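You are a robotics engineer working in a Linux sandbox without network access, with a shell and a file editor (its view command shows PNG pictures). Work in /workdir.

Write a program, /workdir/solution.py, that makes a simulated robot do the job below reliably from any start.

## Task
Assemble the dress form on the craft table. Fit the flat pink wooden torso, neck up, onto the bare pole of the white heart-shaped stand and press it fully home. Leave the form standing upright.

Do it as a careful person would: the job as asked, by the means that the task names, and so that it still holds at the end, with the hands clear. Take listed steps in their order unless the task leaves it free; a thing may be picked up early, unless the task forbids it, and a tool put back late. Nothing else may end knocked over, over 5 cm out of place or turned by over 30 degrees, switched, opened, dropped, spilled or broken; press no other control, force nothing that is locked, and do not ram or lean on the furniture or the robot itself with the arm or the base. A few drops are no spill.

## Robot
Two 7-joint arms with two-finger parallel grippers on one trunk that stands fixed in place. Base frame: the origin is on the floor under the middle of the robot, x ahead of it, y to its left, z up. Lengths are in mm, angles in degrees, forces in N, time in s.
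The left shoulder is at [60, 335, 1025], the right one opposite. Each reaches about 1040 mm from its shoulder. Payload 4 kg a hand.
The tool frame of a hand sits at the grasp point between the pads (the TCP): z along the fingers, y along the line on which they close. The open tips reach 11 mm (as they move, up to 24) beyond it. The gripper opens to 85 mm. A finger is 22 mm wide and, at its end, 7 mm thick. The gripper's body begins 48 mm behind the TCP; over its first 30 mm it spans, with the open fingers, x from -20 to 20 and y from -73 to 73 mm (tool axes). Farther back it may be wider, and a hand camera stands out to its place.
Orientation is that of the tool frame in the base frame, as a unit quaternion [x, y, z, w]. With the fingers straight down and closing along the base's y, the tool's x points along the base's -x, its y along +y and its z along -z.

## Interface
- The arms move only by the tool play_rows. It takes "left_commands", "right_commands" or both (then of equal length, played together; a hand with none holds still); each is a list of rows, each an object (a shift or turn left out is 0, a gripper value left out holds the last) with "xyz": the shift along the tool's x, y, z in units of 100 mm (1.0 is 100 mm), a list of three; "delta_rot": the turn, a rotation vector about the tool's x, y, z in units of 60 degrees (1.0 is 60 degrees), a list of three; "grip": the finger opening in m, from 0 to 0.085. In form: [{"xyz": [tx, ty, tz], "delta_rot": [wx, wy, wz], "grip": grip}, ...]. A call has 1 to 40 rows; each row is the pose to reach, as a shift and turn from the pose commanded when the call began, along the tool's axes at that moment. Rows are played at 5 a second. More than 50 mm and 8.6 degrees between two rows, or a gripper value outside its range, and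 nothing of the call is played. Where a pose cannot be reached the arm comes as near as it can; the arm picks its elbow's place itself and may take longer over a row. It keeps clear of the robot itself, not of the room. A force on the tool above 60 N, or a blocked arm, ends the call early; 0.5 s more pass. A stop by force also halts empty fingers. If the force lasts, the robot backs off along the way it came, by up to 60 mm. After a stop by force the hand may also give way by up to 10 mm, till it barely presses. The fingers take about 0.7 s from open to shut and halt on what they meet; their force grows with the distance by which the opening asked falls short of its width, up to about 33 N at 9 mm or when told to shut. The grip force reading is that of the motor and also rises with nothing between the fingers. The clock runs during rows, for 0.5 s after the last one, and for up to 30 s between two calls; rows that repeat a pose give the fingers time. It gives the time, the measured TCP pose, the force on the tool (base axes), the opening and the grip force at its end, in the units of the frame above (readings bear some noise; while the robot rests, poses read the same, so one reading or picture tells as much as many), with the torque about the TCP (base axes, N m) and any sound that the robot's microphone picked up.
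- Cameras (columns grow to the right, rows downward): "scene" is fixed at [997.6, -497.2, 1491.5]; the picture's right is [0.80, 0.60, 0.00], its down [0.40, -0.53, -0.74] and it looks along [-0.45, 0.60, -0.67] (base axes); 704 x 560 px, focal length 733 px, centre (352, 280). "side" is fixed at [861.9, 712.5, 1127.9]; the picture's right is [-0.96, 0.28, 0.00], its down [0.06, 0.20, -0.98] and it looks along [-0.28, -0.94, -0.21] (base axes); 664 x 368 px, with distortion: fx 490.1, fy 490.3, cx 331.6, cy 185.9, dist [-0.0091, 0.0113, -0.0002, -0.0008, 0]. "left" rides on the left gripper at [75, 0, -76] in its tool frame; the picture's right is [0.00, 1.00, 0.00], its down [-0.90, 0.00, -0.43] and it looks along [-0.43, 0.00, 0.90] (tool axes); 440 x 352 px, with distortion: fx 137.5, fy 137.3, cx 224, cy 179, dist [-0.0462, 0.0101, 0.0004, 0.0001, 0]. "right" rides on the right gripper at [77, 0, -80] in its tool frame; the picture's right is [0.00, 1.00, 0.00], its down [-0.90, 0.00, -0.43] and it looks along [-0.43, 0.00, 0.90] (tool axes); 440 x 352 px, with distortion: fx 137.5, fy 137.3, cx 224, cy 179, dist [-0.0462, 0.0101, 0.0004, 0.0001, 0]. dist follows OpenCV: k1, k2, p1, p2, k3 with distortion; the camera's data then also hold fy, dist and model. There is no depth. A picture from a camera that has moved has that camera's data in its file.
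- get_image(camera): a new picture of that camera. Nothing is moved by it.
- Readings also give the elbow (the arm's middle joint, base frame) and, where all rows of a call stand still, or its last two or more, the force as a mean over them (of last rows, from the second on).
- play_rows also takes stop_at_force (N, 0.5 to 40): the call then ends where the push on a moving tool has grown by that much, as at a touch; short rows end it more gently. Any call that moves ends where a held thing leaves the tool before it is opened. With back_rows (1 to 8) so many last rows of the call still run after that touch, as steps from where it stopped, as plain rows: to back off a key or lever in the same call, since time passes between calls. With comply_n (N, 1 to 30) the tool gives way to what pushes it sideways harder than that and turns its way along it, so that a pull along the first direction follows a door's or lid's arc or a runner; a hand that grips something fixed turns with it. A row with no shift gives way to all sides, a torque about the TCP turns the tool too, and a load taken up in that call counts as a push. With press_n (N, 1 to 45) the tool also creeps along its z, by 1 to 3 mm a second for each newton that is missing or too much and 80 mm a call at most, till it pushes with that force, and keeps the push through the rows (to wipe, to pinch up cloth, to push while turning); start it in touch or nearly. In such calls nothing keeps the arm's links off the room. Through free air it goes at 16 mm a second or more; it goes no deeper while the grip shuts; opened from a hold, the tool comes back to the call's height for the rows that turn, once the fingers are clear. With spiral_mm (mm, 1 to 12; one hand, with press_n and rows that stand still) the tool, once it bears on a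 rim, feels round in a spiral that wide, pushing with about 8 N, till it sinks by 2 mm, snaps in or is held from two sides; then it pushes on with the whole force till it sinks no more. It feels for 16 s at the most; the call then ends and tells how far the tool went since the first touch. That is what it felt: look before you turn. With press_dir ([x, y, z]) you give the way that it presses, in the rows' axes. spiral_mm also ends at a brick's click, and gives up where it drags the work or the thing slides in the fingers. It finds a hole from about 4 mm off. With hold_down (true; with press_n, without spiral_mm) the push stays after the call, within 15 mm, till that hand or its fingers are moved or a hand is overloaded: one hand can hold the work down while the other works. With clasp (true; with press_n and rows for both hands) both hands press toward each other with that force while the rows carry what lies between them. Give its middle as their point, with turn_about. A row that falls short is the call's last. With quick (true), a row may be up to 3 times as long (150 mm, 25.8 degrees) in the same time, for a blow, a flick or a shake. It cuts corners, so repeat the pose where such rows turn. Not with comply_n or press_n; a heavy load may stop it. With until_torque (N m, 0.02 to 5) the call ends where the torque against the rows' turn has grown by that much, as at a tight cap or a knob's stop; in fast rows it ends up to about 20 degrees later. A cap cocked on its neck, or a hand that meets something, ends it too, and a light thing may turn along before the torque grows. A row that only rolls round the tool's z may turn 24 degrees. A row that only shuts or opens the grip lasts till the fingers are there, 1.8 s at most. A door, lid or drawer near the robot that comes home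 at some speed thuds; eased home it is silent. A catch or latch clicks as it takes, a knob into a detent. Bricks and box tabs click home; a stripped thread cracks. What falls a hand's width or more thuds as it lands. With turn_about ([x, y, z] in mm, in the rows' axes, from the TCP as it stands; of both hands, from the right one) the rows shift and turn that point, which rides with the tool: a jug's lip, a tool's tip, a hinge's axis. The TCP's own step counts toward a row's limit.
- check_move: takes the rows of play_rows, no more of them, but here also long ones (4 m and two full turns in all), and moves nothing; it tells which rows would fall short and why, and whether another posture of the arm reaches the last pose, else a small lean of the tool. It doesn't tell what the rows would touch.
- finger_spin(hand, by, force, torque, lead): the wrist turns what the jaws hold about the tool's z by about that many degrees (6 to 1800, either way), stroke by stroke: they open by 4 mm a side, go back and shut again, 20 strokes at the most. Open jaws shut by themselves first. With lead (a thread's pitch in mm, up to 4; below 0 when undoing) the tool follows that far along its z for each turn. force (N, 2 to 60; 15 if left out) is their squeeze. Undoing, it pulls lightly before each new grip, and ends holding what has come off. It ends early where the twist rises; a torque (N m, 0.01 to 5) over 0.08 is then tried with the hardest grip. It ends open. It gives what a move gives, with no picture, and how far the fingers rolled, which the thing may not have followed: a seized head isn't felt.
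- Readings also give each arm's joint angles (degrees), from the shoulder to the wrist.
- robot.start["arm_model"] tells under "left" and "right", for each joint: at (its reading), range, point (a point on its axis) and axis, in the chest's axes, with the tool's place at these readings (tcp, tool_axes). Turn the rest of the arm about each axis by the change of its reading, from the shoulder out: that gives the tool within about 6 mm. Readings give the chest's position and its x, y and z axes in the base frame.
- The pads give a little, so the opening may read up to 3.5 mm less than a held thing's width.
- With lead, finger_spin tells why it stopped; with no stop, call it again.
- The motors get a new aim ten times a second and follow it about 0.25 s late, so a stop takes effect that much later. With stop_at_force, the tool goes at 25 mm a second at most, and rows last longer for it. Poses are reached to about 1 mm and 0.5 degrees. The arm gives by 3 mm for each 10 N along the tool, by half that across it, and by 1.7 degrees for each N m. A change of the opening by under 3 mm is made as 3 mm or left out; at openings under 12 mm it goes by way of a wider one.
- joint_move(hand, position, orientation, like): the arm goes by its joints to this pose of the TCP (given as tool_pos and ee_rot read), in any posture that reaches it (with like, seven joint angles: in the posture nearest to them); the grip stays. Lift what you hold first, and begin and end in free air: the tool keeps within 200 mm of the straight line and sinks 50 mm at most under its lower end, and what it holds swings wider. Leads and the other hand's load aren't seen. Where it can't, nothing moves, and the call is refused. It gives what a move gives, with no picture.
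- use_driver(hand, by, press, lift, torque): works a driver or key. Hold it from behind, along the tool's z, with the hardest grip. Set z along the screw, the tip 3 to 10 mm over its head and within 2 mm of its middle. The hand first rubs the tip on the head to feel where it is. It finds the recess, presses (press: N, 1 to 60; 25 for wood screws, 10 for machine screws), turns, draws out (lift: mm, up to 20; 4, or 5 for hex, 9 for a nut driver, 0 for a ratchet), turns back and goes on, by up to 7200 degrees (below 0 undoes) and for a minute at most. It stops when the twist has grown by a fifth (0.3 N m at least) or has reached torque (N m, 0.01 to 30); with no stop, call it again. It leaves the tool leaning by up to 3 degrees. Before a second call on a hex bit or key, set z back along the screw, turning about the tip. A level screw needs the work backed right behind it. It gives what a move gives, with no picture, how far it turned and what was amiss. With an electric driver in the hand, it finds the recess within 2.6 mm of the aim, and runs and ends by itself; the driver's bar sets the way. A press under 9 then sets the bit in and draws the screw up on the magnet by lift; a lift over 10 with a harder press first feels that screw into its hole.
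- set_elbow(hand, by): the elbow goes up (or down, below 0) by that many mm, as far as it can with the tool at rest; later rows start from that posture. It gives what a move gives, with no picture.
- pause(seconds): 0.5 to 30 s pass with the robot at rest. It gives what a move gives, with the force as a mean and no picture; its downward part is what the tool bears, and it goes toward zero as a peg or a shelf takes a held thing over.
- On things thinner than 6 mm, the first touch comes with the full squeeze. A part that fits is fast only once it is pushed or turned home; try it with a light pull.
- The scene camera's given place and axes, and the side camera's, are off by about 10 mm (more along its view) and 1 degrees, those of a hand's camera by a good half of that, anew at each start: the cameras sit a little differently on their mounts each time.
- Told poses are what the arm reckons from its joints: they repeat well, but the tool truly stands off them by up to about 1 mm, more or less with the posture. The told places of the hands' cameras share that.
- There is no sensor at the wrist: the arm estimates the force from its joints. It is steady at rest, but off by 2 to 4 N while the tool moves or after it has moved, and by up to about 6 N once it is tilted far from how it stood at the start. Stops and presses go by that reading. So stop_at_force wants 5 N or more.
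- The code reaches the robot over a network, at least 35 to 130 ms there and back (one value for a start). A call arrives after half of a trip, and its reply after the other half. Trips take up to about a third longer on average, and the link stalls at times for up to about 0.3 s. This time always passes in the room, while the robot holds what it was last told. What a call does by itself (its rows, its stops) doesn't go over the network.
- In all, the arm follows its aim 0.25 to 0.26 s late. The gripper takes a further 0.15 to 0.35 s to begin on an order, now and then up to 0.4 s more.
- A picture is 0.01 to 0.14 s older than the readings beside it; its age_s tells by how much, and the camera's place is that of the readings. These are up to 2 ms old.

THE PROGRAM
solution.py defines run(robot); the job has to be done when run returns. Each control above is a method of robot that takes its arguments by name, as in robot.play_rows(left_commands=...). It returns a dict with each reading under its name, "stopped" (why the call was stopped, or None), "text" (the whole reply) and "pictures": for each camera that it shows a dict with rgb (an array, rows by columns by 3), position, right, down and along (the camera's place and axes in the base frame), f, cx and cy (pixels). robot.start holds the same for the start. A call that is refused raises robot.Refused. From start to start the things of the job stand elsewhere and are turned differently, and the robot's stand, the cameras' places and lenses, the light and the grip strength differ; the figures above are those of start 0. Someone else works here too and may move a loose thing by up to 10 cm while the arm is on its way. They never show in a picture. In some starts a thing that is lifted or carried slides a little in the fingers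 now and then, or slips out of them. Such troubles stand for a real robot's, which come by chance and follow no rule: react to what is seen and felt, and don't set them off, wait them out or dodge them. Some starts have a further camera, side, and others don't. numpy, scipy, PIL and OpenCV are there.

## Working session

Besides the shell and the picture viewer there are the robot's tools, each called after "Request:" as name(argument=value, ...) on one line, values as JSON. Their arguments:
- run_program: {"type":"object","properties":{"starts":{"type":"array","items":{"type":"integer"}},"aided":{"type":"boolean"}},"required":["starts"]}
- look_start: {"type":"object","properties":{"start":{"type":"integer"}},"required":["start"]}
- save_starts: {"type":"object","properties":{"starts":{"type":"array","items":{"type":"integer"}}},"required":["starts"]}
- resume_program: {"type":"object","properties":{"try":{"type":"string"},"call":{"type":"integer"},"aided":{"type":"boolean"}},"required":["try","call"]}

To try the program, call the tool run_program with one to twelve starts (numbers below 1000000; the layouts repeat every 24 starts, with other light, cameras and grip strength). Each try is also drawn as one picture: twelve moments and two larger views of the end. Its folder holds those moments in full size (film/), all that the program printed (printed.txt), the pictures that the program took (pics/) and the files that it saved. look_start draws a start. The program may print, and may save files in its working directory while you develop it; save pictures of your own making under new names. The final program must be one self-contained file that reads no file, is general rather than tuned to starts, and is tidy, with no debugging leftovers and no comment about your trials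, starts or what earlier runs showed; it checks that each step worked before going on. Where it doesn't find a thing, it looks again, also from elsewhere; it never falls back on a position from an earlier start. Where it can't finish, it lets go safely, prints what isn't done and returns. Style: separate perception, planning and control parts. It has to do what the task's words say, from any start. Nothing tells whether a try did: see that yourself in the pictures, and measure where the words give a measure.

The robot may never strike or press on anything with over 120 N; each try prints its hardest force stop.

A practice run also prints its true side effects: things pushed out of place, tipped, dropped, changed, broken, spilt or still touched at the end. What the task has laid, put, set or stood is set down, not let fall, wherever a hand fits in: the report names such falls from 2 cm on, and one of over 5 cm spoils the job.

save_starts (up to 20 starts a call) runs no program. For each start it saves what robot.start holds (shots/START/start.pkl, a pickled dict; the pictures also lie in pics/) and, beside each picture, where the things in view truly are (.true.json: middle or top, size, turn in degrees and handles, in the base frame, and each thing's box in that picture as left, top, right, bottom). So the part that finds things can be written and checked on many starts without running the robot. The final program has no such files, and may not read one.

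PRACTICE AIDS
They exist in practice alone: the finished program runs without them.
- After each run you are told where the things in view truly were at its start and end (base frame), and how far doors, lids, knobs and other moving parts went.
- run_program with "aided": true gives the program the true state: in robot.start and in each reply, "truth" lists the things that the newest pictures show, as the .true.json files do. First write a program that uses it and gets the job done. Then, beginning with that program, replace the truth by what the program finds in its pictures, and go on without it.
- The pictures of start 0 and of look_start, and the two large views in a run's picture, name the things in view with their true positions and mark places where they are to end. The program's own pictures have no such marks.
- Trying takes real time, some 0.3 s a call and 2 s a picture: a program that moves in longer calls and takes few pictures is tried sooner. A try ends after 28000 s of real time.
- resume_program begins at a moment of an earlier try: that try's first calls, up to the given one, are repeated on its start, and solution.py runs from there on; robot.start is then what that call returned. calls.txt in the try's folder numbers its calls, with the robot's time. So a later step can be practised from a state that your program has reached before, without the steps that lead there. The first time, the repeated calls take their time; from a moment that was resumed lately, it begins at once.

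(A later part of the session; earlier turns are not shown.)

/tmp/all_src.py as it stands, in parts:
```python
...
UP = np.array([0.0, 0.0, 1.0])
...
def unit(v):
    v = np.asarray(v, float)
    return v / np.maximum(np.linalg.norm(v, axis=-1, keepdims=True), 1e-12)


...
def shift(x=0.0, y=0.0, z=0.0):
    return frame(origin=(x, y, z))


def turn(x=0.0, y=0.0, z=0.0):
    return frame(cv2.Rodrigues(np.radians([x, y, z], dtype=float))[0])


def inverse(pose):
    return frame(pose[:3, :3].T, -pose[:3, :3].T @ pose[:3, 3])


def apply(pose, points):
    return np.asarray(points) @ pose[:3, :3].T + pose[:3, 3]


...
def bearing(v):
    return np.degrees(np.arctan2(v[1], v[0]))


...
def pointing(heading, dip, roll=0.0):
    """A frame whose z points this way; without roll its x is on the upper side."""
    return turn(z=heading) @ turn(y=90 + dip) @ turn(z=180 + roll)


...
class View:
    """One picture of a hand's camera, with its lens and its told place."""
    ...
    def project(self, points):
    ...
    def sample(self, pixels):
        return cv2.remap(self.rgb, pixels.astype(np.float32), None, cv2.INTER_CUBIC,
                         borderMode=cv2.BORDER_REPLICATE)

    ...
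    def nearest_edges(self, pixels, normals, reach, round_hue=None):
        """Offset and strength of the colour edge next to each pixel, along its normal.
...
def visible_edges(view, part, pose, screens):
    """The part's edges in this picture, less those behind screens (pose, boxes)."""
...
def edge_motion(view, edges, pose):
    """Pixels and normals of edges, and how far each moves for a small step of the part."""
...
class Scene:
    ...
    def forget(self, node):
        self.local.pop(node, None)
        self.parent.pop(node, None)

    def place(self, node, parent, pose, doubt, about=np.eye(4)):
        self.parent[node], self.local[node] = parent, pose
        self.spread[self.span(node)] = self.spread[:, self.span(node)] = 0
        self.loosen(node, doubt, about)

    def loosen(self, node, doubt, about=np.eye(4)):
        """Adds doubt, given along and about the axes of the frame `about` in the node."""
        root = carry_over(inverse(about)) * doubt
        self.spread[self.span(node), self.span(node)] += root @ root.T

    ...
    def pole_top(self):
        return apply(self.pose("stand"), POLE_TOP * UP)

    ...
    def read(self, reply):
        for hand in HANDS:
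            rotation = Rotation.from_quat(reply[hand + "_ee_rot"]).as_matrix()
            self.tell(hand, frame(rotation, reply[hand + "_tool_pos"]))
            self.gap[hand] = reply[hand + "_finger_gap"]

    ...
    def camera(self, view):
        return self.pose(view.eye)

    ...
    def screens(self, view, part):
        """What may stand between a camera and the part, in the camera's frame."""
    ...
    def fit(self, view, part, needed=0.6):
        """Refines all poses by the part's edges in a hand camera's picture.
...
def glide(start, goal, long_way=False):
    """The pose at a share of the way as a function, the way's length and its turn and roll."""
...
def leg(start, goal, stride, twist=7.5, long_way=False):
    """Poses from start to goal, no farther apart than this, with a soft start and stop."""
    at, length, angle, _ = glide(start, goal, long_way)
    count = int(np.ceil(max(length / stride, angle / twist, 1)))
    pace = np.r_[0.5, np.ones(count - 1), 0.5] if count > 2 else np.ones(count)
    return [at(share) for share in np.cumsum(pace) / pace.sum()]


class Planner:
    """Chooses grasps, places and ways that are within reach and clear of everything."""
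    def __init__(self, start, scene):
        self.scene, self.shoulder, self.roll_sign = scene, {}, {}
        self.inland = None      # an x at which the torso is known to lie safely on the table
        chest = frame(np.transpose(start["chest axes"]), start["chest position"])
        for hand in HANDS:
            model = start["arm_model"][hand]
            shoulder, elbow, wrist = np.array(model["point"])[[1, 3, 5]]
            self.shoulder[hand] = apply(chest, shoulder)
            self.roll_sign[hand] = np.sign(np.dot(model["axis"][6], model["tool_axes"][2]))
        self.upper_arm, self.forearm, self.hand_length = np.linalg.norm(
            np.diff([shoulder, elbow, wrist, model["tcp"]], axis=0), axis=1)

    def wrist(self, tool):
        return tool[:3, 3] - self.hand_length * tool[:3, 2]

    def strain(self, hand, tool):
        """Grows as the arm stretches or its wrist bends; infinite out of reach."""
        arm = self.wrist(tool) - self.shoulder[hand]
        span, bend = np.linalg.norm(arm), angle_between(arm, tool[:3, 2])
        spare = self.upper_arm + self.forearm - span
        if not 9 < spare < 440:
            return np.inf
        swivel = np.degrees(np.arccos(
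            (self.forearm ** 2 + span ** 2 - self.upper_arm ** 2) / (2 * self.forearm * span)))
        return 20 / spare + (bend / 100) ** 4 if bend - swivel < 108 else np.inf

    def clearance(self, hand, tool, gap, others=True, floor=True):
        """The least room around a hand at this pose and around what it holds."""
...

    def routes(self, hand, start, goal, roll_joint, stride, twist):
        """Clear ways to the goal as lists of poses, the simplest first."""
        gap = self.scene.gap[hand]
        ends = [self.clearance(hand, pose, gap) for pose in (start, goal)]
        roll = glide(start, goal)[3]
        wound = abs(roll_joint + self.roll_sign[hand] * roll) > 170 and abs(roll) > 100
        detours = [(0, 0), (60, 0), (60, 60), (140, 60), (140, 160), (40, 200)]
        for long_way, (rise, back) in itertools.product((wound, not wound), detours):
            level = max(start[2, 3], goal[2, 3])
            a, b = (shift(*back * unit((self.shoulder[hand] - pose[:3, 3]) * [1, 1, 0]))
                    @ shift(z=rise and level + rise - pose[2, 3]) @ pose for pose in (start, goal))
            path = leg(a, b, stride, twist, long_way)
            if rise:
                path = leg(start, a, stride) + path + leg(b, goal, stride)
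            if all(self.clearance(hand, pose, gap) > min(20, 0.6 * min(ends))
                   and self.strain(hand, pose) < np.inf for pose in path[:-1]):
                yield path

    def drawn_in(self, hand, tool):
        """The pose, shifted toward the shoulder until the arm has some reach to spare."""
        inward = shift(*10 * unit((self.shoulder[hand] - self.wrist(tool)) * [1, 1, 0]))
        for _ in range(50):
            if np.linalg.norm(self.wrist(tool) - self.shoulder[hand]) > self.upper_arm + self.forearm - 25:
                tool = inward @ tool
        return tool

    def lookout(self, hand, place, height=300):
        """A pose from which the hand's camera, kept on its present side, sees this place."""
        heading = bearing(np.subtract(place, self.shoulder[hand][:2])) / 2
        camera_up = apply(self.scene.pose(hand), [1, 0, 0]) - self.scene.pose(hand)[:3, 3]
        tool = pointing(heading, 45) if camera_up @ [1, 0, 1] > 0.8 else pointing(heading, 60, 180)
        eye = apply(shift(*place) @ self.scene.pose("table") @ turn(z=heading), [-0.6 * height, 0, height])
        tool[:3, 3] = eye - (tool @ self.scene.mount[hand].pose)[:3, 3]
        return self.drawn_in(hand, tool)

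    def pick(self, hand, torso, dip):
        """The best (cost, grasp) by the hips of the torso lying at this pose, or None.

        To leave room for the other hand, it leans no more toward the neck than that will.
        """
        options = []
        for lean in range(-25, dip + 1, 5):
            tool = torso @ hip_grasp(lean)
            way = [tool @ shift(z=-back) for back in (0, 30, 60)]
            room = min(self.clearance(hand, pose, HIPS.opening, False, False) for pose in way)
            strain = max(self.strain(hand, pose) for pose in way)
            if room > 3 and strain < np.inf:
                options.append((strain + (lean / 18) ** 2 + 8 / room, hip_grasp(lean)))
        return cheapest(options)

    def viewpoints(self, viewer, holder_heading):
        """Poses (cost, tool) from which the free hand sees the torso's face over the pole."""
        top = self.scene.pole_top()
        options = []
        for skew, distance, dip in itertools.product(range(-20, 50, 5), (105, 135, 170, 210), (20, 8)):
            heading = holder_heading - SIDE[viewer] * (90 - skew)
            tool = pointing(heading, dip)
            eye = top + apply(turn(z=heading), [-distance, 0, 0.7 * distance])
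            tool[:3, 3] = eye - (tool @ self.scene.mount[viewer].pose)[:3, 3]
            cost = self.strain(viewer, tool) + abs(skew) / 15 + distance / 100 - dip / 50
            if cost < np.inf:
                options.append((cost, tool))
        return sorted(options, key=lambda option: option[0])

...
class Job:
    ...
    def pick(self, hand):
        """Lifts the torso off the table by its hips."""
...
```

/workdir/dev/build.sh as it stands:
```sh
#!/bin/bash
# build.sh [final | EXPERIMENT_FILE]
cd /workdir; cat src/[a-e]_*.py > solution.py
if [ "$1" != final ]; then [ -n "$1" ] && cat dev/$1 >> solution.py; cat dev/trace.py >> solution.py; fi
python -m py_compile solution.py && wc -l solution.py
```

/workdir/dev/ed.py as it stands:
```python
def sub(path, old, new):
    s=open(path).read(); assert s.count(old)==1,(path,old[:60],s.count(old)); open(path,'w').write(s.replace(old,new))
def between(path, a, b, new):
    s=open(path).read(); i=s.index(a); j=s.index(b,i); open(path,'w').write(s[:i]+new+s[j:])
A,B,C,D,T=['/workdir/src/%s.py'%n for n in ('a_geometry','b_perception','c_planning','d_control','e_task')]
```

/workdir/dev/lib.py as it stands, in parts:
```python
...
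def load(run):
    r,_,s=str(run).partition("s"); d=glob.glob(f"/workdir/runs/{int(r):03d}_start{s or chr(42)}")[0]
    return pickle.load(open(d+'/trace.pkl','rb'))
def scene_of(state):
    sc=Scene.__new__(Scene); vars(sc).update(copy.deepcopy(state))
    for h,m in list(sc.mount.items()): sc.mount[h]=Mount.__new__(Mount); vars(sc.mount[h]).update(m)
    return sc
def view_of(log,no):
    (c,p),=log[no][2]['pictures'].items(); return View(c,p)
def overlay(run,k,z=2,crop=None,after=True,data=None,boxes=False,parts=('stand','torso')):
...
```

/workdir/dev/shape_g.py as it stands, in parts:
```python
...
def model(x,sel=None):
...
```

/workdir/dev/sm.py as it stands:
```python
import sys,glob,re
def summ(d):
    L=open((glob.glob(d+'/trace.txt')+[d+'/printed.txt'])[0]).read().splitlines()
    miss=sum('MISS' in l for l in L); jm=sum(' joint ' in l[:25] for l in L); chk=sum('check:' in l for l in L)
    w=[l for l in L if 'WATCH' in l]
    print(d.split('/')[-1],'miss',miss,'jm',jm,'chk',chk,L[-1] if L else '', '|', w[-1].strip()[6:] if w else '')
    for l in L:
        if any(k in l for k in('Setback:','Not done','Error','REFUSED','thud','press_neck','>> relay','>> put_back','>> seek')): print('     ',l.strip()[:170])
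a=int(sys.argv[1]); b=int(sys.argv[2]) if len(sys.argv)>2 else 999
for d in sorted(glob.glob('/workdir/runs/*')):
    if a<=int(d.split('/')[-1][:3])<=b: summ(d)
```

```bash
cd /workdir/dev; cat > p3.py <<'EOF'
from ed import *
between(C,'    def routes(self','    def drawn_in','''    def inward(self, hand, place):
        """The level direction from this place toward the hand's shoulder."""
        return unit((self.shoulder[hand] - place) * [1, 1, 0])

    def routes(self, hand, start, goal, roll_joint, stride, twist):
        """Clear ways to the goal as lists of poses, the simplest first."""
        gap = self.scene.gap[hand]
        room = min(20, *(0.6 * self.clearance(hand, pose, gap) for pose in (start, goal)))
        roll = glide(start, goal)[3]
        wound = abs(roll_joint + self.roll_sign[hand] * roll) > 170 and abs(roll) > 100
        detours = [(0, 0), (60, 0), (60, 60), (140, 60), (140, 160), (40, 200)]
        for long_way, retreat, (rise, back) in itertools.product(
                (wound, not wound), (0, 90), detours):
            first, last = start @ shift(z=-retreat), goal @ shift(z=-retreat)
            level = max(first[2, 3], last[2, 3]) + rise
            a, b = (shift(*back * self.inward(hand, pose[:3, 3]))
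                    @ shift(z=level - pose[2, 3] if rise else 0) @ pose for pose in (first, last))
            stops = [start, first, a, b, last, goal]
            path = [pose for p, q in zip(stops, stops[1:]) if p is a or not np.allclose(p, q)
                    for pose in leg(p, q, stride, twist, long_way and p is a)]
            if all(self.strain(hand, pose) < np.inf and self.clearance(hand, pose, gap) > room
                   for pose in path[:-1]):
                yield path

''')
between(C,'    def drawn_in(self','    def pick(','''    def drawn_in(self, hand, tool):
        """The pose, shifted toward the shoulder until the arm has some reach to spare."""
        step = shift(*10 * self.inward(hand, self.wrist(tool)))
        for _ in range(50):
            if np.linalg.norm(self.wrist(tool) - self.shoulder[hand]) > self.arm_length - 25:
                tool = step @ tool
        return tool

    def lookout(self, hand, place, height=300):
        """A pose from which the hand's camera, kept on its present side, sees this place."""
        heading = bearing(np.subtract(place, self.shoulder[hand][:2])) / 2
        camera_above = self.scene.pose(hand)[:3, 0] @ [1, 0, 1] > 0.8
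        tool = pointing(heading, 45) if camera_above else pointing(heading, 60, 180)
        ground = shift(*place) @ self.scene.pose("table") @ turn(z=heading)
        return self.drawn_in(hand, self.eye_at(hand, tool, apply(ground, [-0.6 * height, 0, height])))

    def eye_at(self, hand, tool, eye):
        """The tool's pose, shifted so that its camera is at this place."""
        return shift(*eye - (tool @ self.scene.mount[hand].pose)[:3, 3]) @ tool

''')
sub(C,'''            tool = pointing(heading, dip)
            eye = top + apply(turn(z=heading), [-distance, 0, 0.7 * distance])
            tool[:3, 3] = eye - (tool @ self.scene.mount[viewer].pose)[:3, 3]
''','''            eye = top + apply(turn(z=heading), [-distance, 0, 0.7 * distance])
            tool = self.eye_at(viewer, pointing(heading, dip), eye)
''')
sub(C,'''            np.diff([shoulder, elbow, wrist, model["tcp"]], axis=0), axis=1)
''','''            np.diff([shoulder, elbow, wrist, model["tcp"]], axis=0), axis=1)
        self.arm_length = self.upper_arm + self.forearm
''')
sub(C,'spare = self.upper_arm + self.forearm - span','spare = self.arm_length - span')
EOF
python p3.py; cat > t11.py <<'EOF'
from lib import *
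log,fits=load('25s17')
sc=scene_of(fits[-1][5]); pl=Planner(log[0][2],sc)
rep=[r for n,k,r in log if n=='play_rows'][-3]; sc.read(rep); sc.forget('torso')
print(sc.pose('left')[:3,3],sc.pose('right')[:3,3],pl.clearance('left',sc.pose('left'),85))
t=time.time()
for p in pl.routes('left',sc.pose('left'),pl.lookout('left',(800,170)),rep['left_joint angles'][6],40,7): print(len(p),round(time.time()-t,2))
print(time.time()-t)
EOF
python t11.py; ./build.sh
```

```text
[832.95  46.16 837.65] [836.09  53.89 956.77] 0.0
16 0.01
25 0.02
27 0.03
30 0.04
33 0.05
58 0.09
67 0.11
69 0.13
72 0.15
75 0.18
0.18619966506958008
1496 solution.py
```

```bash
cd /workdir/dev; cat > p4.py <<'EOF'
from ed import *
sub(C,'''        room = min(20, *(0.6 * self.clearance(hand, pose, gap) for pose in (start, goal)))
''','''        ends = [(pose[:3, 3], self.clearance(hand, pose, gap)) for pose in (start, goal)]

        def passable(pose):
            needed = min(0.6 * room + 0.08 * np.linalg.norm(pose[:3, 3] - end) for end, room in ends)
            return (self.strain(hand, pose) < np.inf
                    and self.clearance(hand, pose, gap) >= min(needed, 20))

''')
sub(C,'''            if all(self.strain(hand, pose) < np.inf and self.clearance(hand, pose, gap) > room
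                   for pose in path[:-1]):
''','''            if all(map(passable, path[:-1])):
''')
EOF
python p4.py; python t11.py; ./build.sh
```

```text
[832.95  46.16 837.65] [836.09  53.89 956.77] 0.0
16 0.01
27 0.03
30 0.04
33 0.05
58 0.09
69 0.12
72 0.15
75 0.17
0.18256187438964844
1501 solution.py
```

Request:
run_program(starts=[22,23,35,38,39,37], aided=true)

```text
start 22: the program ran to its end; ended at 83 s after 61 calls; force stops 0; side effects: none; picture: runs/026_start22/film.png
truly, at the start (base frame, mm): heart-shaped stand middle [773.0, -220.0, 812.0], turned 90.0 degrees
truly, at the end (base frame, mm): heart-shaped stand middle [771.0, -221.0, 812.0], turned 90.0 degrees; pink torso middle [769.0, -221.0, 909.0], turned -151.0 degrees; white paper rose middle [1005.0, -129.0, 772.0], turned -127.0 degrees; white paper rose middle [1006.0, -81.0, 772.0], turned 135.0 degrees; green rose tray middle [1030.0, -105.0, 767.0], turned -90.0 degrees; white paper rose middle [1054.0, -129.0, 772.0], turned -9.0 degrees; white paper rose middle [1055.0, -81.0, 772.0], turned -171.0 degrees; small craft tongs middle [1082.0, -180.0, 766.0], turned 0.0 degrees; silicone mat middle [1095.0, -280.0, 761.0], turned -90.0 degrees; pink paper rose middle [1130.0, -130.0, 772.0], turned -136.0 degrees; pink paper rose middle [1130.0, -80.0, 772.0], turned 18.0 degrees; glue gun middle [1102.0, -280.0, 809.0], turned 180.0 degrees; glue gun trigger middle [1122.0, -280.0, 795.0], turned to -0.0 degrees (shut 0.0, open 20.0)
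truly, parts that move: glue stick in the gun slides from 0 (shut) to 52 (open) mm: 0 at the start, 0 to 0 on the way, 0 at the end; glue gun switch slides from 0 (shut) to 7 (open) mm: -0 at the start, -0 to -0 on the way, -0 at the end; glue gun trigger turns from 0 (shut) to 20 (open) degrees: -0 at the start, -0 to -0 on the way, -0 at the end
The dress form is assembled. misses 0

start 23: the program ran to its end; ended at 84 s after 61 calls; force stops 0; side effects: none; picture: runs/026_start23/film.png
truly, at the start (base frame, mm): heart-shaped stand middle [798.0, 10.0, 812.0], turned -98.0 degrees
truly, at the end (base frame, mm): heart-shaped stand middle [797.0, 10.0, 812.0], turned -98.0 degrees; pink torso middle [799.0, 9.0, 909.0], turned -135.0 degrees; white paper rose middle [1006.0, -31.0, 772.0], turned 135.0 degrees; white paper rose middle [1005.0, -79.0, 772.0], turned -127.0 degrees; green rose tray middle [1030.0, -55.0, 767.0], turned -90.0 degrees; white paper rose middle [1055.0, -31.0, 772.0], turned -171.0 degrees; white paper rose middle [1054.0, -79.0, 772.0], turned -9.0 degrees; small craft tongs middle [1082.0, -130.0, 766.0], turned 0.0 degrees; pink paper rose middle [1130.0, -30.0, 772.0], turned 18.0 degrees
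truly, parts that move: glue gun switch slides from 0 (shut) to 7 (open) mm: -0 at the start, -0 to -0 on the way, -0 at the end; glue gun trigger turns from 0 (shut) to 20 (open) degrees: -0 at the start, -0 to -0 on the way, -0 at the end
The dress form is assembled. misses 0

start 35: the program ran to its end; ended at 164 s after 144 calls; force stops 0; side effects: none; picture: runs/026_start35/film.png
truly, at the start (base frame, mm): heart-shaped stand middle [833.0, -75.0, 812.0], turned 27.0 degrees
truly, at the end (base frame, mm): heart-shaped stand middle [832.0, -75.0, 812.0], turned 27.0 degrees; pink torso middle [831.0, -73.0, 909.0], turned -141.0 degrees; white paper rose middle [1056.0, -81.0, 772.0], turned 135.0 degrees; white paper rose middle [1055.0, -128.0, 772.0], turned -127.0 degrees; green rose tray middle [1080.0, -105.0, 767.0], turned -90.0 degrees; white paper rose middle [1105.0, -80.0, 772.0], turned -171.0 degrees; white paper rose middle [1104.0, -129.0, 772.0], turned -9.0 degrees; small craft tongs middle [1132.0, -180.0, 766.0], turned 0.0 degrees; pink paper rose middle [1180.0, -80.0, 772.0], turned 18.0 degrees
truly, parts that move: glue gun switch slides from 0 (shut) to 7 (open) mm: -0 at the start, -0 to -0 on the way, -0 at the end; glue gun trigger turns from 0 (shut) to 20 (open) degrees: -0 at the start, -0 to -0 on the way, -0 at the end
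The dress form is assembled. misses 14

start 38: the program ran to its end; ended at 101 s after 73 calls; force stops 0; side effects: none; picture: runs/026_start38/film.png
truly, at the start (base frame, mm): heart-shaped stand middle [839.0, -320.0, 812.0], turned 81.0 degrees
truly, at the end (base frame, mm): heart-shaped stand middle [914.0, -267.0, 812.0], turned 87.0 degrees; pink torso middle [912.0, -266.0, 909.0], turned -145.0 degrees; white paper rose middle [1055.0, -129.0, 772.0], turned -127.0 degrees; white paper rose middle [1056.0, -81.0, 772.0], turned 135.0 degrees; green rose tray middle [1080.0, -105.0, 767.0], turned -90.0 degrees; white paper rose middle [1104.0, -129.0, 772.0], turned -9.0 degrees; white paper rose middle [1105.0, -81.0, 772.0], turned -171.0 degrees; small craft tongs middle [1132.0, -180.0, 766.0], turned 0.0 degrees; silicone mat middle [1145.0, -280.0, 761.0], turned -90.0 degrees; glue gun middle [1152.0, -280.0, 809.0], turned 180.0 degrees; pink paper rose middle [1180.0, -130.0, 772.0], turned -136.0 degrees; pink paper rose middle [1180.0, -80.0, 772.0], turned 18.0 degrees; glue gun trigger middle [1172.0, -280.0, 795.0], turned to -0.0 degrees (shut 0.0, open 20.0); glue gun switch middle [1194.0, -280.0, 859.0], slid to -0.0 (shut 0.0, open 7.0); pink rose tray middle [1205.0, -105.0, 767.0], turned -90.0 degrees; glue stick in the gun middle [1230.0, -280.0, 851.0], slid to 0.0 (shut 0.0, open 52.0)
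truly, parts that move: glue stick in the gun slides from 0 (shut) to 52 (open) mm: 0 at the start, 0 to 0 on the way, 0 at the end; glue gun switch slides from 0 (shut) to 7 (open) mm: -0 at the start, -0 to -0 on the way, -0 at the end; glue gun trigger turns from 0 (shut) to 20 (open) degrees: -0 at the start, -0 to -0 on the way, -0 at the end
Setback: the stand is not where it was
The dress form is assembled. misses 0

start 39: the program ran to its end; ended at 107 s after 86 calls; force stops 0; side effects: none; picture: runs/026_start39/film.png
truly, at the start (base frame, mm): heart-shaped stand middle [955.0, -233.0, 812.0], turned 53.0 degrees; pink torso middle [823.0, 130.0, 766.0], turned -90.0 degrees
truly, at the end (base frame, mm): heart-shaped stand middle [953.0, -234.0, 812.0], turned 53.0 degrees; pink torso middle [952.0, -233.0, 909.0], turned -143.0 degrees; white paper rose middle [1056.0, -81.0, 772.0], turned 135.0 degrees; white paper rose middle [1055.0, -129.0, 772.0], turned -127.0 degrees; green rose tray middle [1080.0, -105.0, 767.0], turned -90.0 degrees; white paper rose middle [1105.0, -81.0, 772.0], turned -171.0 degrees; white paper rose middle [1104.0, -129.0, 772.0], turned -9.0 degrees; small craft tongs middle [1132.0, -180.0, 766.0], turned 0.0 degrees; glue gun switch middle [1194.0, -280.0, 859.0], slid to -0.0 (shut 0.0, open 7.0); glue gun middle [1152.0, -280.0, 809.0], turned 180.0 degrees; pink paper rose middle [1180.0, -80.0, 772.0], turned 18.0 degrees; pink paper rose middle [1180.0, -130.0, 772.0], turned -136.0 degrees; glue gun trigger middle [1172.0, -280.0, 795.0], turned to -0.0 degrees (shut 0.0, open 20.0); silicone mat middle [1145.0, -280.0, 761.0], turned -90.0 degrees; pink rose tray middle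 [1205.0, -105.0, 767.0], turned -90.0 degrees; glue stick in the gun middle [1230.0, -280.0, 851.0], slid to 0.0 (shut 0.0, open 52.0)
truly, parts that move: glue gun switch slides from 0 (shut) to 7 (open) mm: -0 at the start, -0 to -0 on the way, -0 at the end; glue stick in the gun slides from 0 (shut) to 52 (open) mm: 0 at the start, 0 to 0 on the way, 0 at the end; glue gun trigger turns from 0 (shut) to 20 (open) degrees: -0 at the start, -0 to -0 on the way, -0 at the end; heat tool switch slides from 0 (shut) to 7 (open) mm: 0 at the start, 0 to 0 on the way, 0 at the end
The dress form is assembled. misses 4

start 37: the program ran to its end; ended at 91 s after 66 calls; force stops 0; side effects: none; picture: runs/026_start37/film.png
truly, at the start (base frame, mm): heart-shaped stand middle [782.0, 27.0, 812.0], turned -98.0 degrees
truly, at the end (base frame, mm): heart-shaped stand middle [782.0, 27.0, 812.0], turned -99.0 degrees; pink torso middle [784.0, 27.0, 909.0], turned -134.0 degrees; white paper rose middle [956.0, -81.0, 772.0], turned 135.0 degrees; white paper rose middle [955.0, -129.0, 772.0], turned -127.0 degrees; green rose tray middle [980.0, -105.0, 767.0], turned -90.0 degrees; white paper rose middle [1005.0, -80.0, 772.0], turned -171.0 degrees; white paper rose middle [1004.0, -129.0, 772.0], turned -9.0 degrees; small craft tongs middle [1032.0, -180.0, 766.0], turned 0.0 degrees; pearl-trimmed dress form middle [1133.0, 161.0, 872.0], turned -102.0 degrees; pink paper rose middle [1080.0, -80.0, 772.0], turned 18.0 degrees
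truly, parts that move: glue gun switch slides from 0 (shut) to 7 (open) mm: -0 at the start, -0 to -0 on the way, -0 at the end; glue gun trigger turns from 0 (shut) to 20 (open) degrees: -0 at the start, -0 to -0 on the way, -0 at the end
The dress form is assembled. misses 1
```

```bash
cd /workdir; python dev/sm.py 26; sed -n '/>> thread/,$p' runs/026_start35/trace.txt | grep -E "WATCH|MISS|truth pink|>>" | uniq | cut -c1-150 | head -80
```

```text
026_start22 miss 0 jm 0 chk 0 END t 83.3 calls 61 | off [ 0.29  0.22 -8.93] in torso xz [ 0.4  -0.06] grasp [-4.56 74.71] dip 25.2
026_start23 miss 0 jm 0 chk 0 END t 83.7 calls 61 | off [ 0.45 -0.18 -9.75] in torso xz [0.16 0.53] grasp [-2.71 77.9 ] dip 27.1
026_start35 miss 14 jm 0 chk 0 END t 164.3 calls 144 | off [-1.19 -0.83 -8.56] in torso xz [-1.46 -0.06] grasp [ 0.47 80.34] dip 30.6
026_start37 miss 1 jm 0 chk 0 END t 90.5 calls 66 | off [-0.08  0.37 -8.88] in torso xz [ 0.17 -0.28] grasp [-4.75 74.99] dip 24.9
026_start38 miss 0 jm 0 chk 0 END t 100.7 calls 73 | off [-0.3  -0.66 -9.78] in torso xz [-0.59  0.41] grasp [-2.75 75.14] dip 25.0
      Setback: the stand is not where it was
026_start39 miss 4 jm 0 chk 0 END t 107.3 calls 86 | off [-0.63 -0.32 -9.64] in torso xz [-0.6  -0.15] grasp [-2.36 76.83] dip 25.3
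>> thread [np.float64(38.84918138587655)] t64.0
        truth pink  [832.0, -72.0, 946.0] -141.0 0
      WATCH off [-1.47 -0.82 23.94] in torso xz [-1.41 -0.35] grasp [-1.75 75.9 ] dip 25.8
        truth pink  [834.0, -71.0, 928.0] -141.0 1
      WATCH off [0.38 0.51 5.77] in torso xz [ 0.64 -0.2 ] grasp [-2.   76.23] dip 26.0
      MISS [-0.04 -0.02 -1.57] aimed [0. 0. 0.]
        truth pink  [833.0, -72.0, 927.0] -141.0 1
      WATCH off [-0.45 -0.33  5.03] in torso xz [-0.57 -0.  ] grasp [-2.2  76.35] dip 25.8
      MISS [-0.25 -0.12 -1.69] aimed [0. 0. 0.]
        truth pink  [832.0, -72.0, 928.0] -141.0 1
      WATCH off [-0.91 -0.36  5.86] in torso xz [-0.94 -0.26] grasp [-1.79 76.49] dip 25.8
      MISS [ 0.38  0.07 -1.94] aimed [0.39 0.31 0.  ]
        truth pink  [833.0, -72.0, 928.0] -141.0 1
      WATCH off [ 0.22 -0.32  5.4 ] in torso xz [-0.03  0.4 ] grasp [-1.97 76.61] dip 25.8
      MISS [ 0.45  0.8  -1.76] aimed [-0.08  0.49  0.  ]
        truth pink  [834.0, -71.0, 928.0] -141.0 1
        truth pink  [833.0, -71.0, 928.0] -141.0 1
      WATCH off [0.63 0.21 5.49] in torso xz [0.61 0.22] grasp [-2.19 76.49] dip 25.6
      MISS [-0.22  0.62 -1.82] aimed [-0.47  0.18  0.  ]
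        truth pink  [832.0, -71.0, 928.0] -141.0 0
      WATCH off [-0.15  0.45  5.21] in torso xz [ 0.24 -0.42] grasp [-1.78 76.61] dip 25.8
      MISS [-0.12  0.36 -2.09] aimed [-0.39 -0.31  0.  ]
        truth pink  [832.0, -71.0, 927.0] -141.0 1
      WATCH off [-0.38  0.63  4.7 ] in torso xz [ 0.12 -0.73] grasp [-1.86 76.76] dip 25.8
      MISS [ 0.26 -0.73 -2.08] aimed [ 0.08 -0.49  0.  ]
        truth pink  [833.0, -72.0, 928.0] -141.0 1
      WATCH off [ 0.66 -0.92  5.42] in torso xz [-0.04  1.14] grasp [-1.79 76.81] dip 25.7
      MISS [ 0.7   0.21 -2.16] aimed [ 0.47 -0.18  0.  ]
        truth pink  [833.0, -72.0, 928.0] -141.0 1
      WATCH off [-0.03 -0.23  5.47] in torso xz [-0.15  0.17] grasp [-1.51 76.64] dip 25.7
      MISS [ 0.4  -0.1  -2.21] aimed [0. 0. 0.]
        truth pink  [833.0, -71.0, 928.0] -141.0 1
        truth pink  [833.0, -72.0, 928.0] -141.0 1
      WATCH off [ 0.75 -0.15  5.43] in torso xz [0.52 0.59] grasp [-1.79 76.63] dip 25.8
      MISS [1.23 0.93 1.52] aimed [0.78 0.63 0.  ]
        truth pink  [834.0, -70.0, 925.0] -141.0 4
      WATCH off [4.97 4.04 2.79] in torso xz [ 6.61 -0.09] grasp [-0.57 79.26] dip 30.3
      MISS [ 0.31  0.72 -1.33] aimed [0.26 0.97 0.  ]
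        truth pink  [833.0, -71.0, 927.0] -141.0 1
      WATCH off [-0.27  0.55  4.58] in torso xz [ 0.11 -0.61] grasp [-0.39 80.19] dip 30.3
      MISS [ 0.24  0.86 -2.4 ] aimed [-0.36  0.93  0.  ]
        truth pink  [832.0, -71.0, 929.0] -141.0 1
      WATCH off [-0.57  0.73  5.48] in torso xz [ 0.02 -0.92] grasp [-0.39 80.16] dip 30.2
      MISS [-0.94  0.78 -2.39] aimed [-0.84  0.55  0.  ]
        truth pink  [831.0, -71.0, 928.0] -141.0 1
      WATCH off [-1.6   0.42  4.96] in torso xz [-0.99 -1.31] grasp [-0.08 80.57] dip 30.3
      MISS [-0.44 -0.38 -2.84] aimed [-1.   -0.05  0.  ]
        truth pink  [832.0, -71.0, 928.0] -141.0 1
      WATCH off [-0.91 -0.26  5.05] in torso xz [-0.85 -0.34] grasp [-0.11 80.35] dip 30.3
        truth pink  [832.0, -72.0, 915.0] -141.0 1
      WATCH off [-1.19 -0.83 -8.56] in torso xz [-1.46 -0.06] grasp [ 0.47 80.34] dip 30.6
>> press ['right', 20.0] t147.1
>> inspect [] t159.8
        truth pink  [831.0, -73.0, 909.0] -141.0 0
>> let_go [] t159.8
>> withdraw [] t159.8
```

```bash
cd /workdir; sed -n '/>> thread/,$p' runs/026_start35/trace.txt | grep -E "fit|WATCH" | cut -c1-170 | sed -n '1,15p;71,95p'
```

```text
      fit 14 #41 left stand 0.95 [831.39 -72.28 760.22] yaw 26.6 moved [-0.26  0.03  0.01 -0.    0.01 -0.15] table table 760.2
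      fit 15 #41 left torso 0.88 [830.04 -72.96 944.9 ] yaw 39.2 moved [-1.15 -1.36 -0.03  0.08 -0.11  0.76] right table 760.3
      fit 16 #42 right stand 0.96 [831.72 -71.51 760.47] yaw 27.1 moved [-0.03  0.48  0.16 -0.   -0.    0.34] table table 760.4
      fit 17 #42 right torso 0.86 [830.16 -72.75 944.71] yaw 39.1 moved [ 0.14 -0.11 -0.28  0.18 -0.04  0.01] right table 760.4
      WATCH off [-1.47 -0.82 23.94] in torso xz [-1.41 -0.35] grasp [-1.75 75.9 ] dip 25.8
      fit 18 #44 left stand 0.94 [831.4  -71.96 760.44] yaw 26.8 moved [-0.6  -0.15  0.02 -0.    0.01 -0.41] table table 760.4
      fit 19 #44 left torso 0.86 [832.02 -71.79 927.05] yaw 38.5 moved [ 0.28  0.18 -0.11  0.02 -0.18  0.16] right table 760.4
      fit 20 #45 right stand 0.90 [831.61 -71.92 760.53] yaw 26.6 moved [ 0.06  0.15  0.08 -0.01  0.02 -0.33] table table 760.5
      fit 21 #45 right torso 0.96 [832.22 -71.61 926.62] yaw 38.4 moved [ 0.13 -0.39 -0.05  0.   -0.02  0.03] right table 760.5
      WATCH off [0.38 0.51 5.77] in torso xz [ 0.64 -0.2 ] grasp [-2.   76.23] dip 26.0
      fit 22 #50 left stand 0.92 [831.27 -72.09 760.52] yaw 26.6 moved [-0.46 -0.04  0.01 -0.    0.01 -0.07] table table 760.5
      fit 23 #50 left torso 0.87 [830.95 -72.08 926.42] yaw 38.4 moved [-0.18  0.46 -0.04  0.01 -0.08 -0.12] right table 760.5
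      fit 24 #51 right stand 0.89 [831.47 -71.94 760.54] yaw 26.9 moved [ 0.18  0.09  0.02 -0.    0.01  0.17] table table 760.5
      fit 25 #51 right torso 0.96 [831.16 -71.87 925.93] yaw 38.3 moved [ 0.1  -0.46 -0.02 -0.01 -0.03  0.02] right table 760.5
      WATCH off [-0.45 -0.33  5.03] in torso xz [-0.57 -0.  ] grasp [-2.2  76.35] dip 25.8
      fit 70 #120 left stand 0.93 [830.46 -71.7  760.95] yaw 26.5 moved [ 0.12 -0.03 -0.01 -0.    0.   -0.05] table table 760.9
      fit 71 #120 left torso 0.89 [829.01 -71.14 926.86] yaw 38.1 moved [-0.29  0.15 -0.11  0.06  0.04  0.02] right table 760.9
      fit 72 #121 right stand 0.92 [830.58 -71.77 760.97] yaw 26.6 moved [-0.05  0.16  0.02  0.    0.    0.09] table table 760.9
      fit 73 #121 right torso 0.94 [829.01 -71.13 926.31] yaw 38.1 moved [ 0.02 -0.51  0.08 -0.09 -0.03  0.02] right table 761.0
      WATCH off [-1.6   0.42  4.96] in torso xz [-0.99 -1.31] grasp [-0.08 80.57] dip 30.3
      fit 74 #126 left stand 0.93 [830.45 -71.67 760.99] yaw 26.4 moved [-0.07  0.1  -0.02 -0.    0.   -0.15] table table 760.9
      fit 75 #126 left torso 0.85 [829.44 -71.71 926.97] yaw 38.1 moved [ 0.15  0.78 -0.1   0.05  0.01  0.05] right table 761.0
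      fit 76 #127 right stand 0.93 [830.33 -71.66 761.01] yaw 26.6 moved [-0.13  0.28  0.02 -0.    0.    0.26] table table 761.0
      fit 77 #127 right torso 0.94 [829.43 -71.75 926.42] yaw 38.1 moved [ 0.02 -0.45  0.09 -0.06 -0.01  0.02] right table 761.0
      WATCH off [-0.91 -0.26  5.05] in torso xz [-0.85 -0.34] grasp [-0.11 80.35] dip 30.3
      fit 78 #132 left stand 0.94 [830.57 -71.53 761.01] yaw 26.3 moved [ 0.27 -0.03 -0.02 -0.    0.   -0.29] table table 761.0
      fit 79 #132 left torso 0.91 [829.83 -72.24 913.35] yaw 38.0 moved [-0.06  0.54 -0.03  0.08 -0.04  0.26] right table 761.0
      fit 80 #133 right stand 0.93 [830.64 -71.58 761.03] yaw 26.5 moved [-0.16  0.03  0.01  0.    0.    0.06] table table 761.0
      fit 81 #133 right torso 0.94 [829.71 -72.33 912.84] yaw 38.0 moved [ 0.03 -0.49  0.05 -0.06 -0.03  0.05] right table 761.0
      WATCH off [-1.19 -0.83 -8.56] in torso xz [-1.46 -0.06] grasp [ 0.47 80.34] dip 30.6
      fit 82 #141 left stand 0.83 [829.32 -72.03 761.05] yaw 26.6 moved [-1.39  0.15 -0.01 -0.   -0.    0.13] table table 761.0
      fit 83 #141 left torso 0.81 [828.8  -73.89 906.57] yaw 38.1 moved [-0.95 -2.82  0.85  0.29 -0.05  0.96] stand table 761.0
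      fit 84 #142 right stand 0.91 [829.48 -72.16 761.05] yaw 26.5 moved [ 0.05  0.1   0.01  0.    0.   -0.13] table table 761.0
      fit 85 #142 right torso 0.87 [828.72 -73.65 906.52] yaw 38.2 moved [ 0.02 -0.06  0.01 -0.23  0.07 -0.02] stand table 761.0
```

```bash
cd /workdir/dev; cat show.py; cat > t12.py <<'EOF'
from lib import *
d=load('26s35')
ims=[]
for k in (23,79,83):
    ims.append(overlay('26s35',k,z=7,crop=('stand',(0,0,100),420,900),data=d))
log,fits=d
no,cam,part,r,a,b=fits[79]; sc=scene_of(b); v=view_of(log,no)
im=cv2.resize(v.rgb.astype('u1'),None,fx=7,fy=7,interpolation=cv2.INTER_CUBIC)
c=v.project(apply(inverse(sc.camera(v))@sc.pose('stand'),(0,0,100)))
ims.append(cv2.getRectSubPix(im,(420,900),tuple(((c+.5)*7).round()-.5)))
print(inverse(sc.pose('torso'))@sc.camera(v))
cv2.imwrite('/tmp/o.png',np.hstack(ims)[...,::-1])
EOF
python t12.py
```

```text
import pickle,sys,cv2,numpy as np
def pics(run):
    log=pickle.load(open(run+'/log.pkl','rb'))
    return [(n,c,p,r) for n,r in log for c,p in r.get('pictures',{}).items()]
def sheet(ims,cols,path,size=None):
    if size: ims=[cv2.resize(i,size,interpolation=cv2.INTER_CUBIC if size[0]>i.shape[1] else cv2.INTER_AREA) for i in ims]
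    ims=list(ims)
    while len(ims)%cols: ims.append(ims[0]*0)
    cv2.imwrite(path,np.vstack([np.hstack(ims[i:i+cols]) for i in range(0,len(ims),cols)])[:,:,::-1])
[[  -1.     -0.      0.01   -7.86]
 [  -0.01   -0.71   -0.71   79.77]
 [   0.01   -0.71    0.71 -100.93]
 [   0.      0.      0.      1.  ]]
```

View /tmp/o.png

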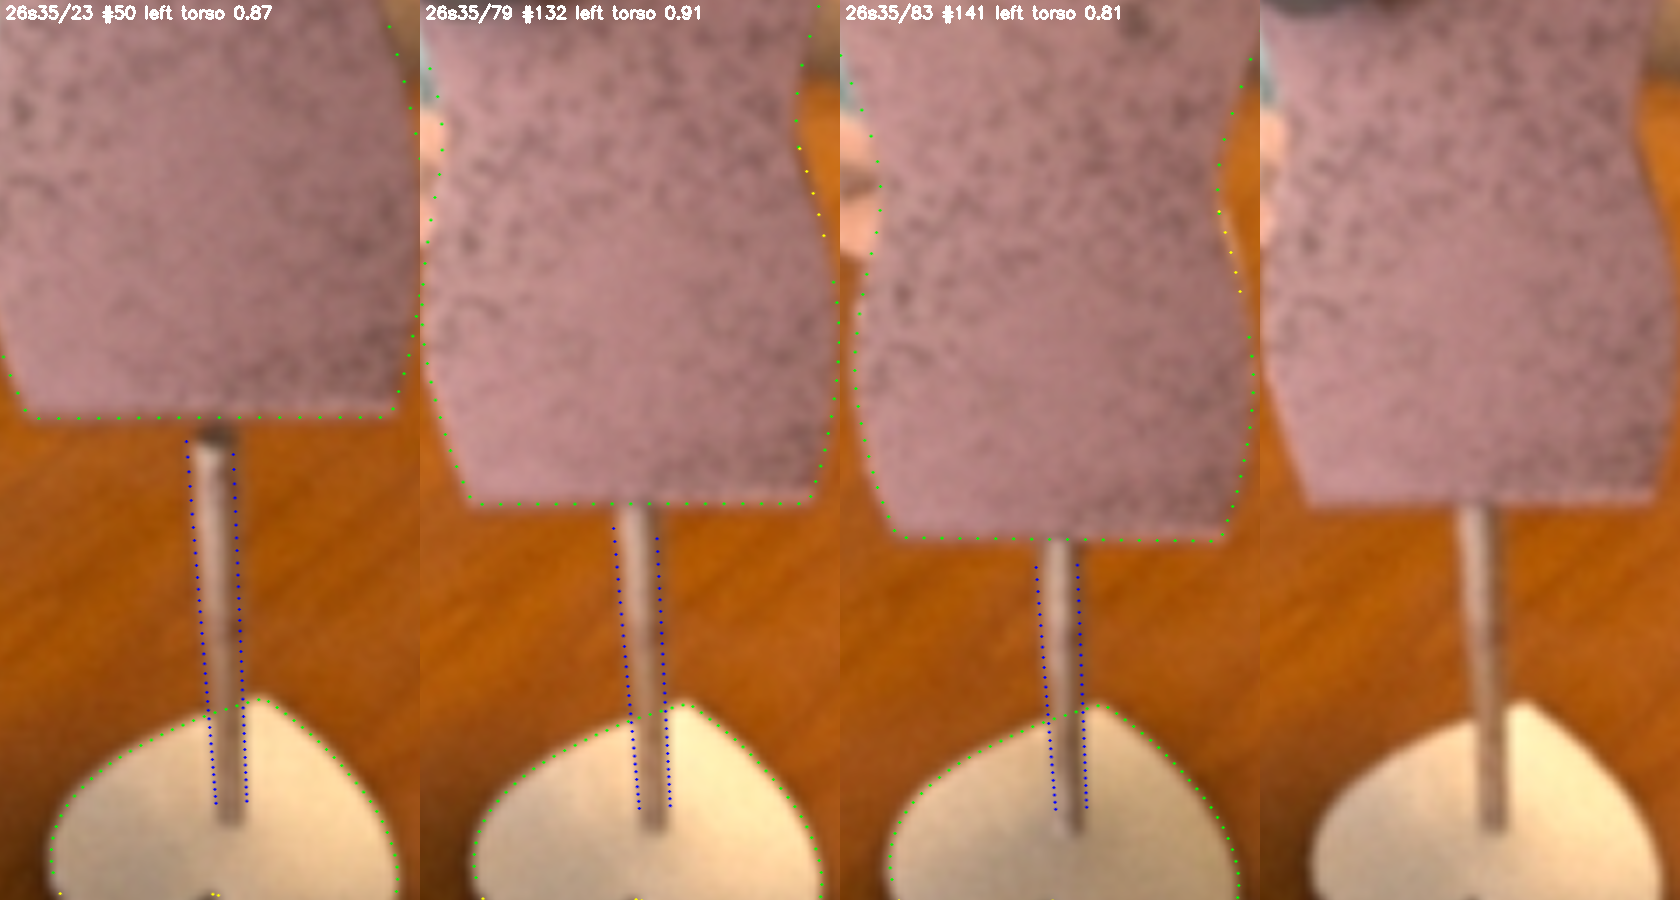

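```bash
cd /workdir; python dev/sm.py 17 | grep -E "^0.*off \[.* -[789]\.|^0.*off \[.*-10\." | sed -E 's/jm.*in torso xz/ /' | cut -c1-90
```

```text
019_start2 miss 32   [-1.1   0.37] grasp [-7.55 69.43] dip 31.1
020_start1 miss 1   [0.04 0.19] grasp [-5.58 65.44] dip 22.4
020_start3 miss 2   [ 0.15 -0.19] grasp [-6.61 66.41] dip 21.2
020_start4 miss 0   [-0.3  -0.09] grasp [-3.76 66.78] dip 24.2
020_start5 miss 1   [-0.43 -0.02] grasp [-1.63 69.24] dip 26.1
021_start3 miss 0   [-0.17 -0.07] grasp [-5.03 66.  ] dip 25.5
021_start5 miss 1   [0.24 0.  ] grasp [-2.36 67.07] dip 24.8
021_start6 miss 0   [0.5  0.37] grasp [-4.78 66.25] dip 25.5
021_start7 miss 3   [ 0.08 -0.11] grasp [-3.2  68.12] dip 25.4
021_start8 miss 5   [-0.31  0.27] grasp [-1.17 68.51] dip 24.2
021_start9 miss 0   [-0.38  0.11] grasp [-1.3  67.73] dip 24.6
022_start10 miss 0   [-0.3  -0.28] grasp [ 3.25 72.64] dip 17.5
022_start11 miss 5   [-0.04  0.27] grasp [-3.67 66.79] dip 25.6
022_start12 miss 1   [-0.35  0.16] grasp [-0.87 70.37] dip 29.4
022_start13 miss 1   [0.09 0.47] grasp [-1.09 68.53] dip 24.8
022_start14 miss 0   [-0.35  0.01] grasp [-2.31 71.55] dip 28.7
022_start15 miss 0   [-0.28 -0.23] grasp [-0.71 69.05] dip 25.1
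022_start16 miss 1   [-0.22  0.15] grasp [-1.59 70.18] dip 26.7
022_start17 miss 0   [-0.35  0.62] grasp [-3.34 66.68] dip 25.1
022_start18 miss 0   [0.34 0.05] grasp [-1.16 68.65] dip 25.4
022_start19 miss 1   [0.21 0.19] grasp [-3.04 59.71] dip 25.5
022_start20 miss 1   [ 0.01 -0.33] grasp [-2.32 67.83] dip 25.5
022_start21 miss 0   [-0.19 -0.23] grasp [-2.76 66.52] dip 25.2
023_start0 miss 0   [-0.16  0.18] grasp [-4.88 65.64] dip 25.0
023_start1 miss 0   [-0.52 -0.02] grasp [-4.38 66.67] dip 25.6
023_start13 miss 1   [0.04 0.29] grasp [-1.82 68.69] dip 28.0
023_start14 miss 0   [0.05 0.11] grasp [-2.57 67.92] dip 25.7
023_start9 miss 0   [-0.32 -0.49] grasp [ 3.85 64.78] dip 4.2
024_start1 miss 1   [-0.1  -0.05] grasp [ 4.6  68.68] dip 24.3
024_start2 miss 5   [0.28 0.12] grasp [-3.03 70.09] dip 29.6
024_start6 miss 0   [-0.15  0.68] grasp [-4.31 65.8 ] dip 25.1
025_start11 miss 0   [-0.53  0.43] grasp [-3.62 67.7 ] dip 25.4
025_start12 miss 1   [-0.52 -0.6 ] grasp [-4.4  67.83] dip 25.4
025_start2 miss 1   [-0.25  0.44] grasp [ 3.4  71.04] dip 30.2
025_start20 miss 0   [-1.08 -0.18] grasp [ 5.35 65.92] dip 14.7
026_start22 miss 0   [ 0.4  -0.06] grasp [-4.56 74.71] dip 25.2
026_start23 miss 0   [0.16 0.53] grasp [-2.71 77.9 ] dip 27.1
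026_start35 miss 14   [-1.46 -0.06] grasp [ 0.47 80.34] dip 30.6
026_start37 miss 1   [ 0.17 -0.28] grasp [-4.75 74.99] dip 24.9
026_start38 miss 0   [-0.59  0.41] grasp [-2.75 75.14] dip 25.0
026_start39 miss 4   [-0.6  -0.15] grasp [-2.36 76.83] dip 25.3
```

```bash
cd /workdir/dev; cat > t13.py <<'EOF'
from lib import *
def resid(run,k,data):
    log,fits=data; no,cam,part,r,a,b=fits[k]; sc=scene_of(b); v=view_of(log,no)
    for part in ('torso','stand'):
        pose=inverse(sc.camera(v))@sc.pose(part); e=visible_edges(v,part,pose,sc.screens(v,part))
        px,n,_=edge_motion(v,e,pose); off,st=v.nearest_edges(px,n,2)
        if part=='torso':
            for side in (1,-1):
                m=(np.sign(e.points[:,0])==side)&(e.points[:,1]>0.5)
                print(' side',side,'y',e.points[m,1][::2].round(0)); print('    du',(off*n[:,0])[m][::2]); print('    st',st[m][::2].round(0))
        else:
            pole=e.group>=4
            axis=v.project(apply(pose,e.points[pole]*UP)); hue=unit(np.median(v.sample(axis[None])[0],axis=0))
            o2,s2=v.nearest_edges(px[pole],n[pole],2,hue)
            for g in (4,5):
                m=e.group[pole]==g
                print(' pole',g,'u',px[pole][m][0,0].round(1),'du',(o2*n[pole][:,0])[m][::3],'\n   plain',(off*n[:,0])[pole][m][::3])
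d=load('26s35')
for k in (79,81): print(k); resid('26s35',k,d)
EOF
python t13.py
```

```text
79
 side 1 y [ 1.  6. 11. 16. 21. 26. 31. 36. 40. 45. 50. 83. 88. 93.]
    du [-0.52 -0.15 -0.33 -0.39 -0.63 -0.49 -0.4   0.24 -0.44  0.39 -0.25 -0.95 -0.29  0.08]
    st [37. 45. 43. 50. 51. 53. 45. 18. 10. 25. 17. 30. 23. 22.]
 side -1 y [ 1.  6. 11. 16. 21. 26. 31. 47. 52. 57. 62. 67. 33. 38. 43.]
    du [ 0.46  0.29  0.39  0.23  0.23  0.33  0.3   0.1  -0.12  0.73 -0.5   0.16  0.25  0.39  0.46]
    st [27. 20. 22. 23. 23. 24. 23. 21. 26.  8. 10. 72. 25. 24. 23.]
 pole 4 u 221.3 du [ 0.07  0.26  0.35  0.54  1.17  0.13 -0.32 -0.31  0.2   0.44] 
   plain [-0.19 -0.1  -0.02  0.05  0.39 -1.5  -1.62 -1.71 -1.66 -1.55]
 pole 5 u 216.8 du [-0.14  0.1   0.06  0.24 -0.33  0.33  0.24  0.11 -0.09  0.04] 
   plain [-0.1   0.05  0.24  0.61 -1.53  0.44  0.34  0.46  0.52  0.79]
81
 side 1 y []
    du []
    st []
 side -1 y [ 1.  6. 11. 16. 21. 26. 31. 36. 40. 45. 50. 55. 60. 64. 69. 74.  1.  6. 11. 16. 21. 26. 31. 36. 40. 45. 50. 55. 60. 64. 69. 74.]
    du [ 0.43  0.36  0.26  0.11  0.14  0.15 -0.24  0.17  0.17  0.13  0.19  0.31 -0.07 -0.58  0.08  0.01  1.89  0.01 -0.11 -0.12 -0.26 -0.36 -0.13 -0.63 -0.73 -0.55 -0.53 -0.61  0.02  0.34  0.47  0.26]
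    st [  3.  21.  25.  71.  82.  85.  95. 116. 133. 134. 127. 127.  20.  35.  30.  36.   5.  27.  32.  29.  82.  87. 108. 132. 114.  91. 124. 130.  23.  37.  66.  55.]
 pole 4 u 220.7 du [ 0.42  0.39  0.27  0.68  0.01 -0.02 -0.18 -0.09 -0.03] 
   plain [ 0.49  0.48  0.32  0.83  0.03 -0.09 -0.28 -0.13  0.01]
 pole 5 u 227.0 du [-0.15 -0.27  0.02 -0.15  0.54  0.63  0.39  0.27 -0.16] 
   plain [-0.04 -0.14  0.09 -0.09  0.27  0.38  0.41  0.18 -0.13]
```

```bash
cd /workdir/dev; cat > t14.py <<'EOF'
from lib import *
import os
cases=[]
for d in sorted(glob.glob('/workdir/runs/02[0-6]_*')):
    if not os.path.exists(d+'/trace.pkl') or 'assembled' not in open(d+'/printed.txt').read(): continue
    log,fits=pickle.load(open(d+'/trace.pkl','rb'))
    f=[x for x in fits if x[5]['parent'].get('torso')=='stand']
    if len(f)<4: continue
    f=f[-4:]
    cases.append((d.split('/')[-1],f[-1][5],[(x[1],log[x[0]][2]['pictures'][x[1]]) for x in f[::2]]))
pickle.dump(cases,open('/tmp/seated.pkl','wb')); print(len(cases))
EOF
python t14.py; cat > t15.py <<'EOF'
from lib import *
cases=pickle.load(open('/tmp/seated.pkl','rb'))
def run(verbose=False):
    out=[]
    for name,st,pics in cases:
        sc=scene_of(st); views=[View(h,p) for h,p in pics]
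        v=max(views,key=lambda v:abs((inverse(sc.pose('torso'))@sc.camera(v))[2,3]))
        sc.place('torso','stand',inverse(sc.pose('stand'))@sc.pose('torso'),(3,1,.3,.2,.5,2.5))
        sc.loosen('stand',(1.5,1.5,0,0,0,1)); sc.place(v.hand,None,np.eye(4),(1,1,1,.3,.3,.3))
        a=sc.fit(v,'stand'); b=sc.fit(v,'torso')
        o=(sc.pose('torso')[:3,3]-sc.pole_top())@sc.pose('torso')[:3,:3]; e=(inverse(sc.pose('torso'))@sc.camera(v))[:3,3]
        x=o[0]-o[2]*e[0]/e[2]
        out.append(x)
        if verbose: print(name,round(x,2),round(a or 0,2),round(b or 0,2),e.round(0))
    out=np.array(out); print('mean %.2f sd %.2f max %.2f'%(out.mean(),out.std(),abs(out).max())); return out
if __name__=='__main__': run(True)
EOF
python t15.py
```

```text
Traceback (most recent call last):
  File "/workdir/dev/t14.py", line 6, in <module>
    log,fits=pickle.load(open(d+'/trace.pkl','rb'))
             ~~~~~~~~~~~^^^^^^^^^^^^^^^^^^^^^^^^^^^
EOFError: Ran out of input
Traceback (most recent call last):
  File "/workdir/dev/t15.py", line 2, in <module>
    cases=pickle.load(open('/tmp/seated.pkl','rb'))
                      ~~~~^^^^^^^^^^^^^^^^^^^^^^^^
FileNotFoundError: [Errno 2] No such file or directory: '/tmp/seated.pkl'
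```

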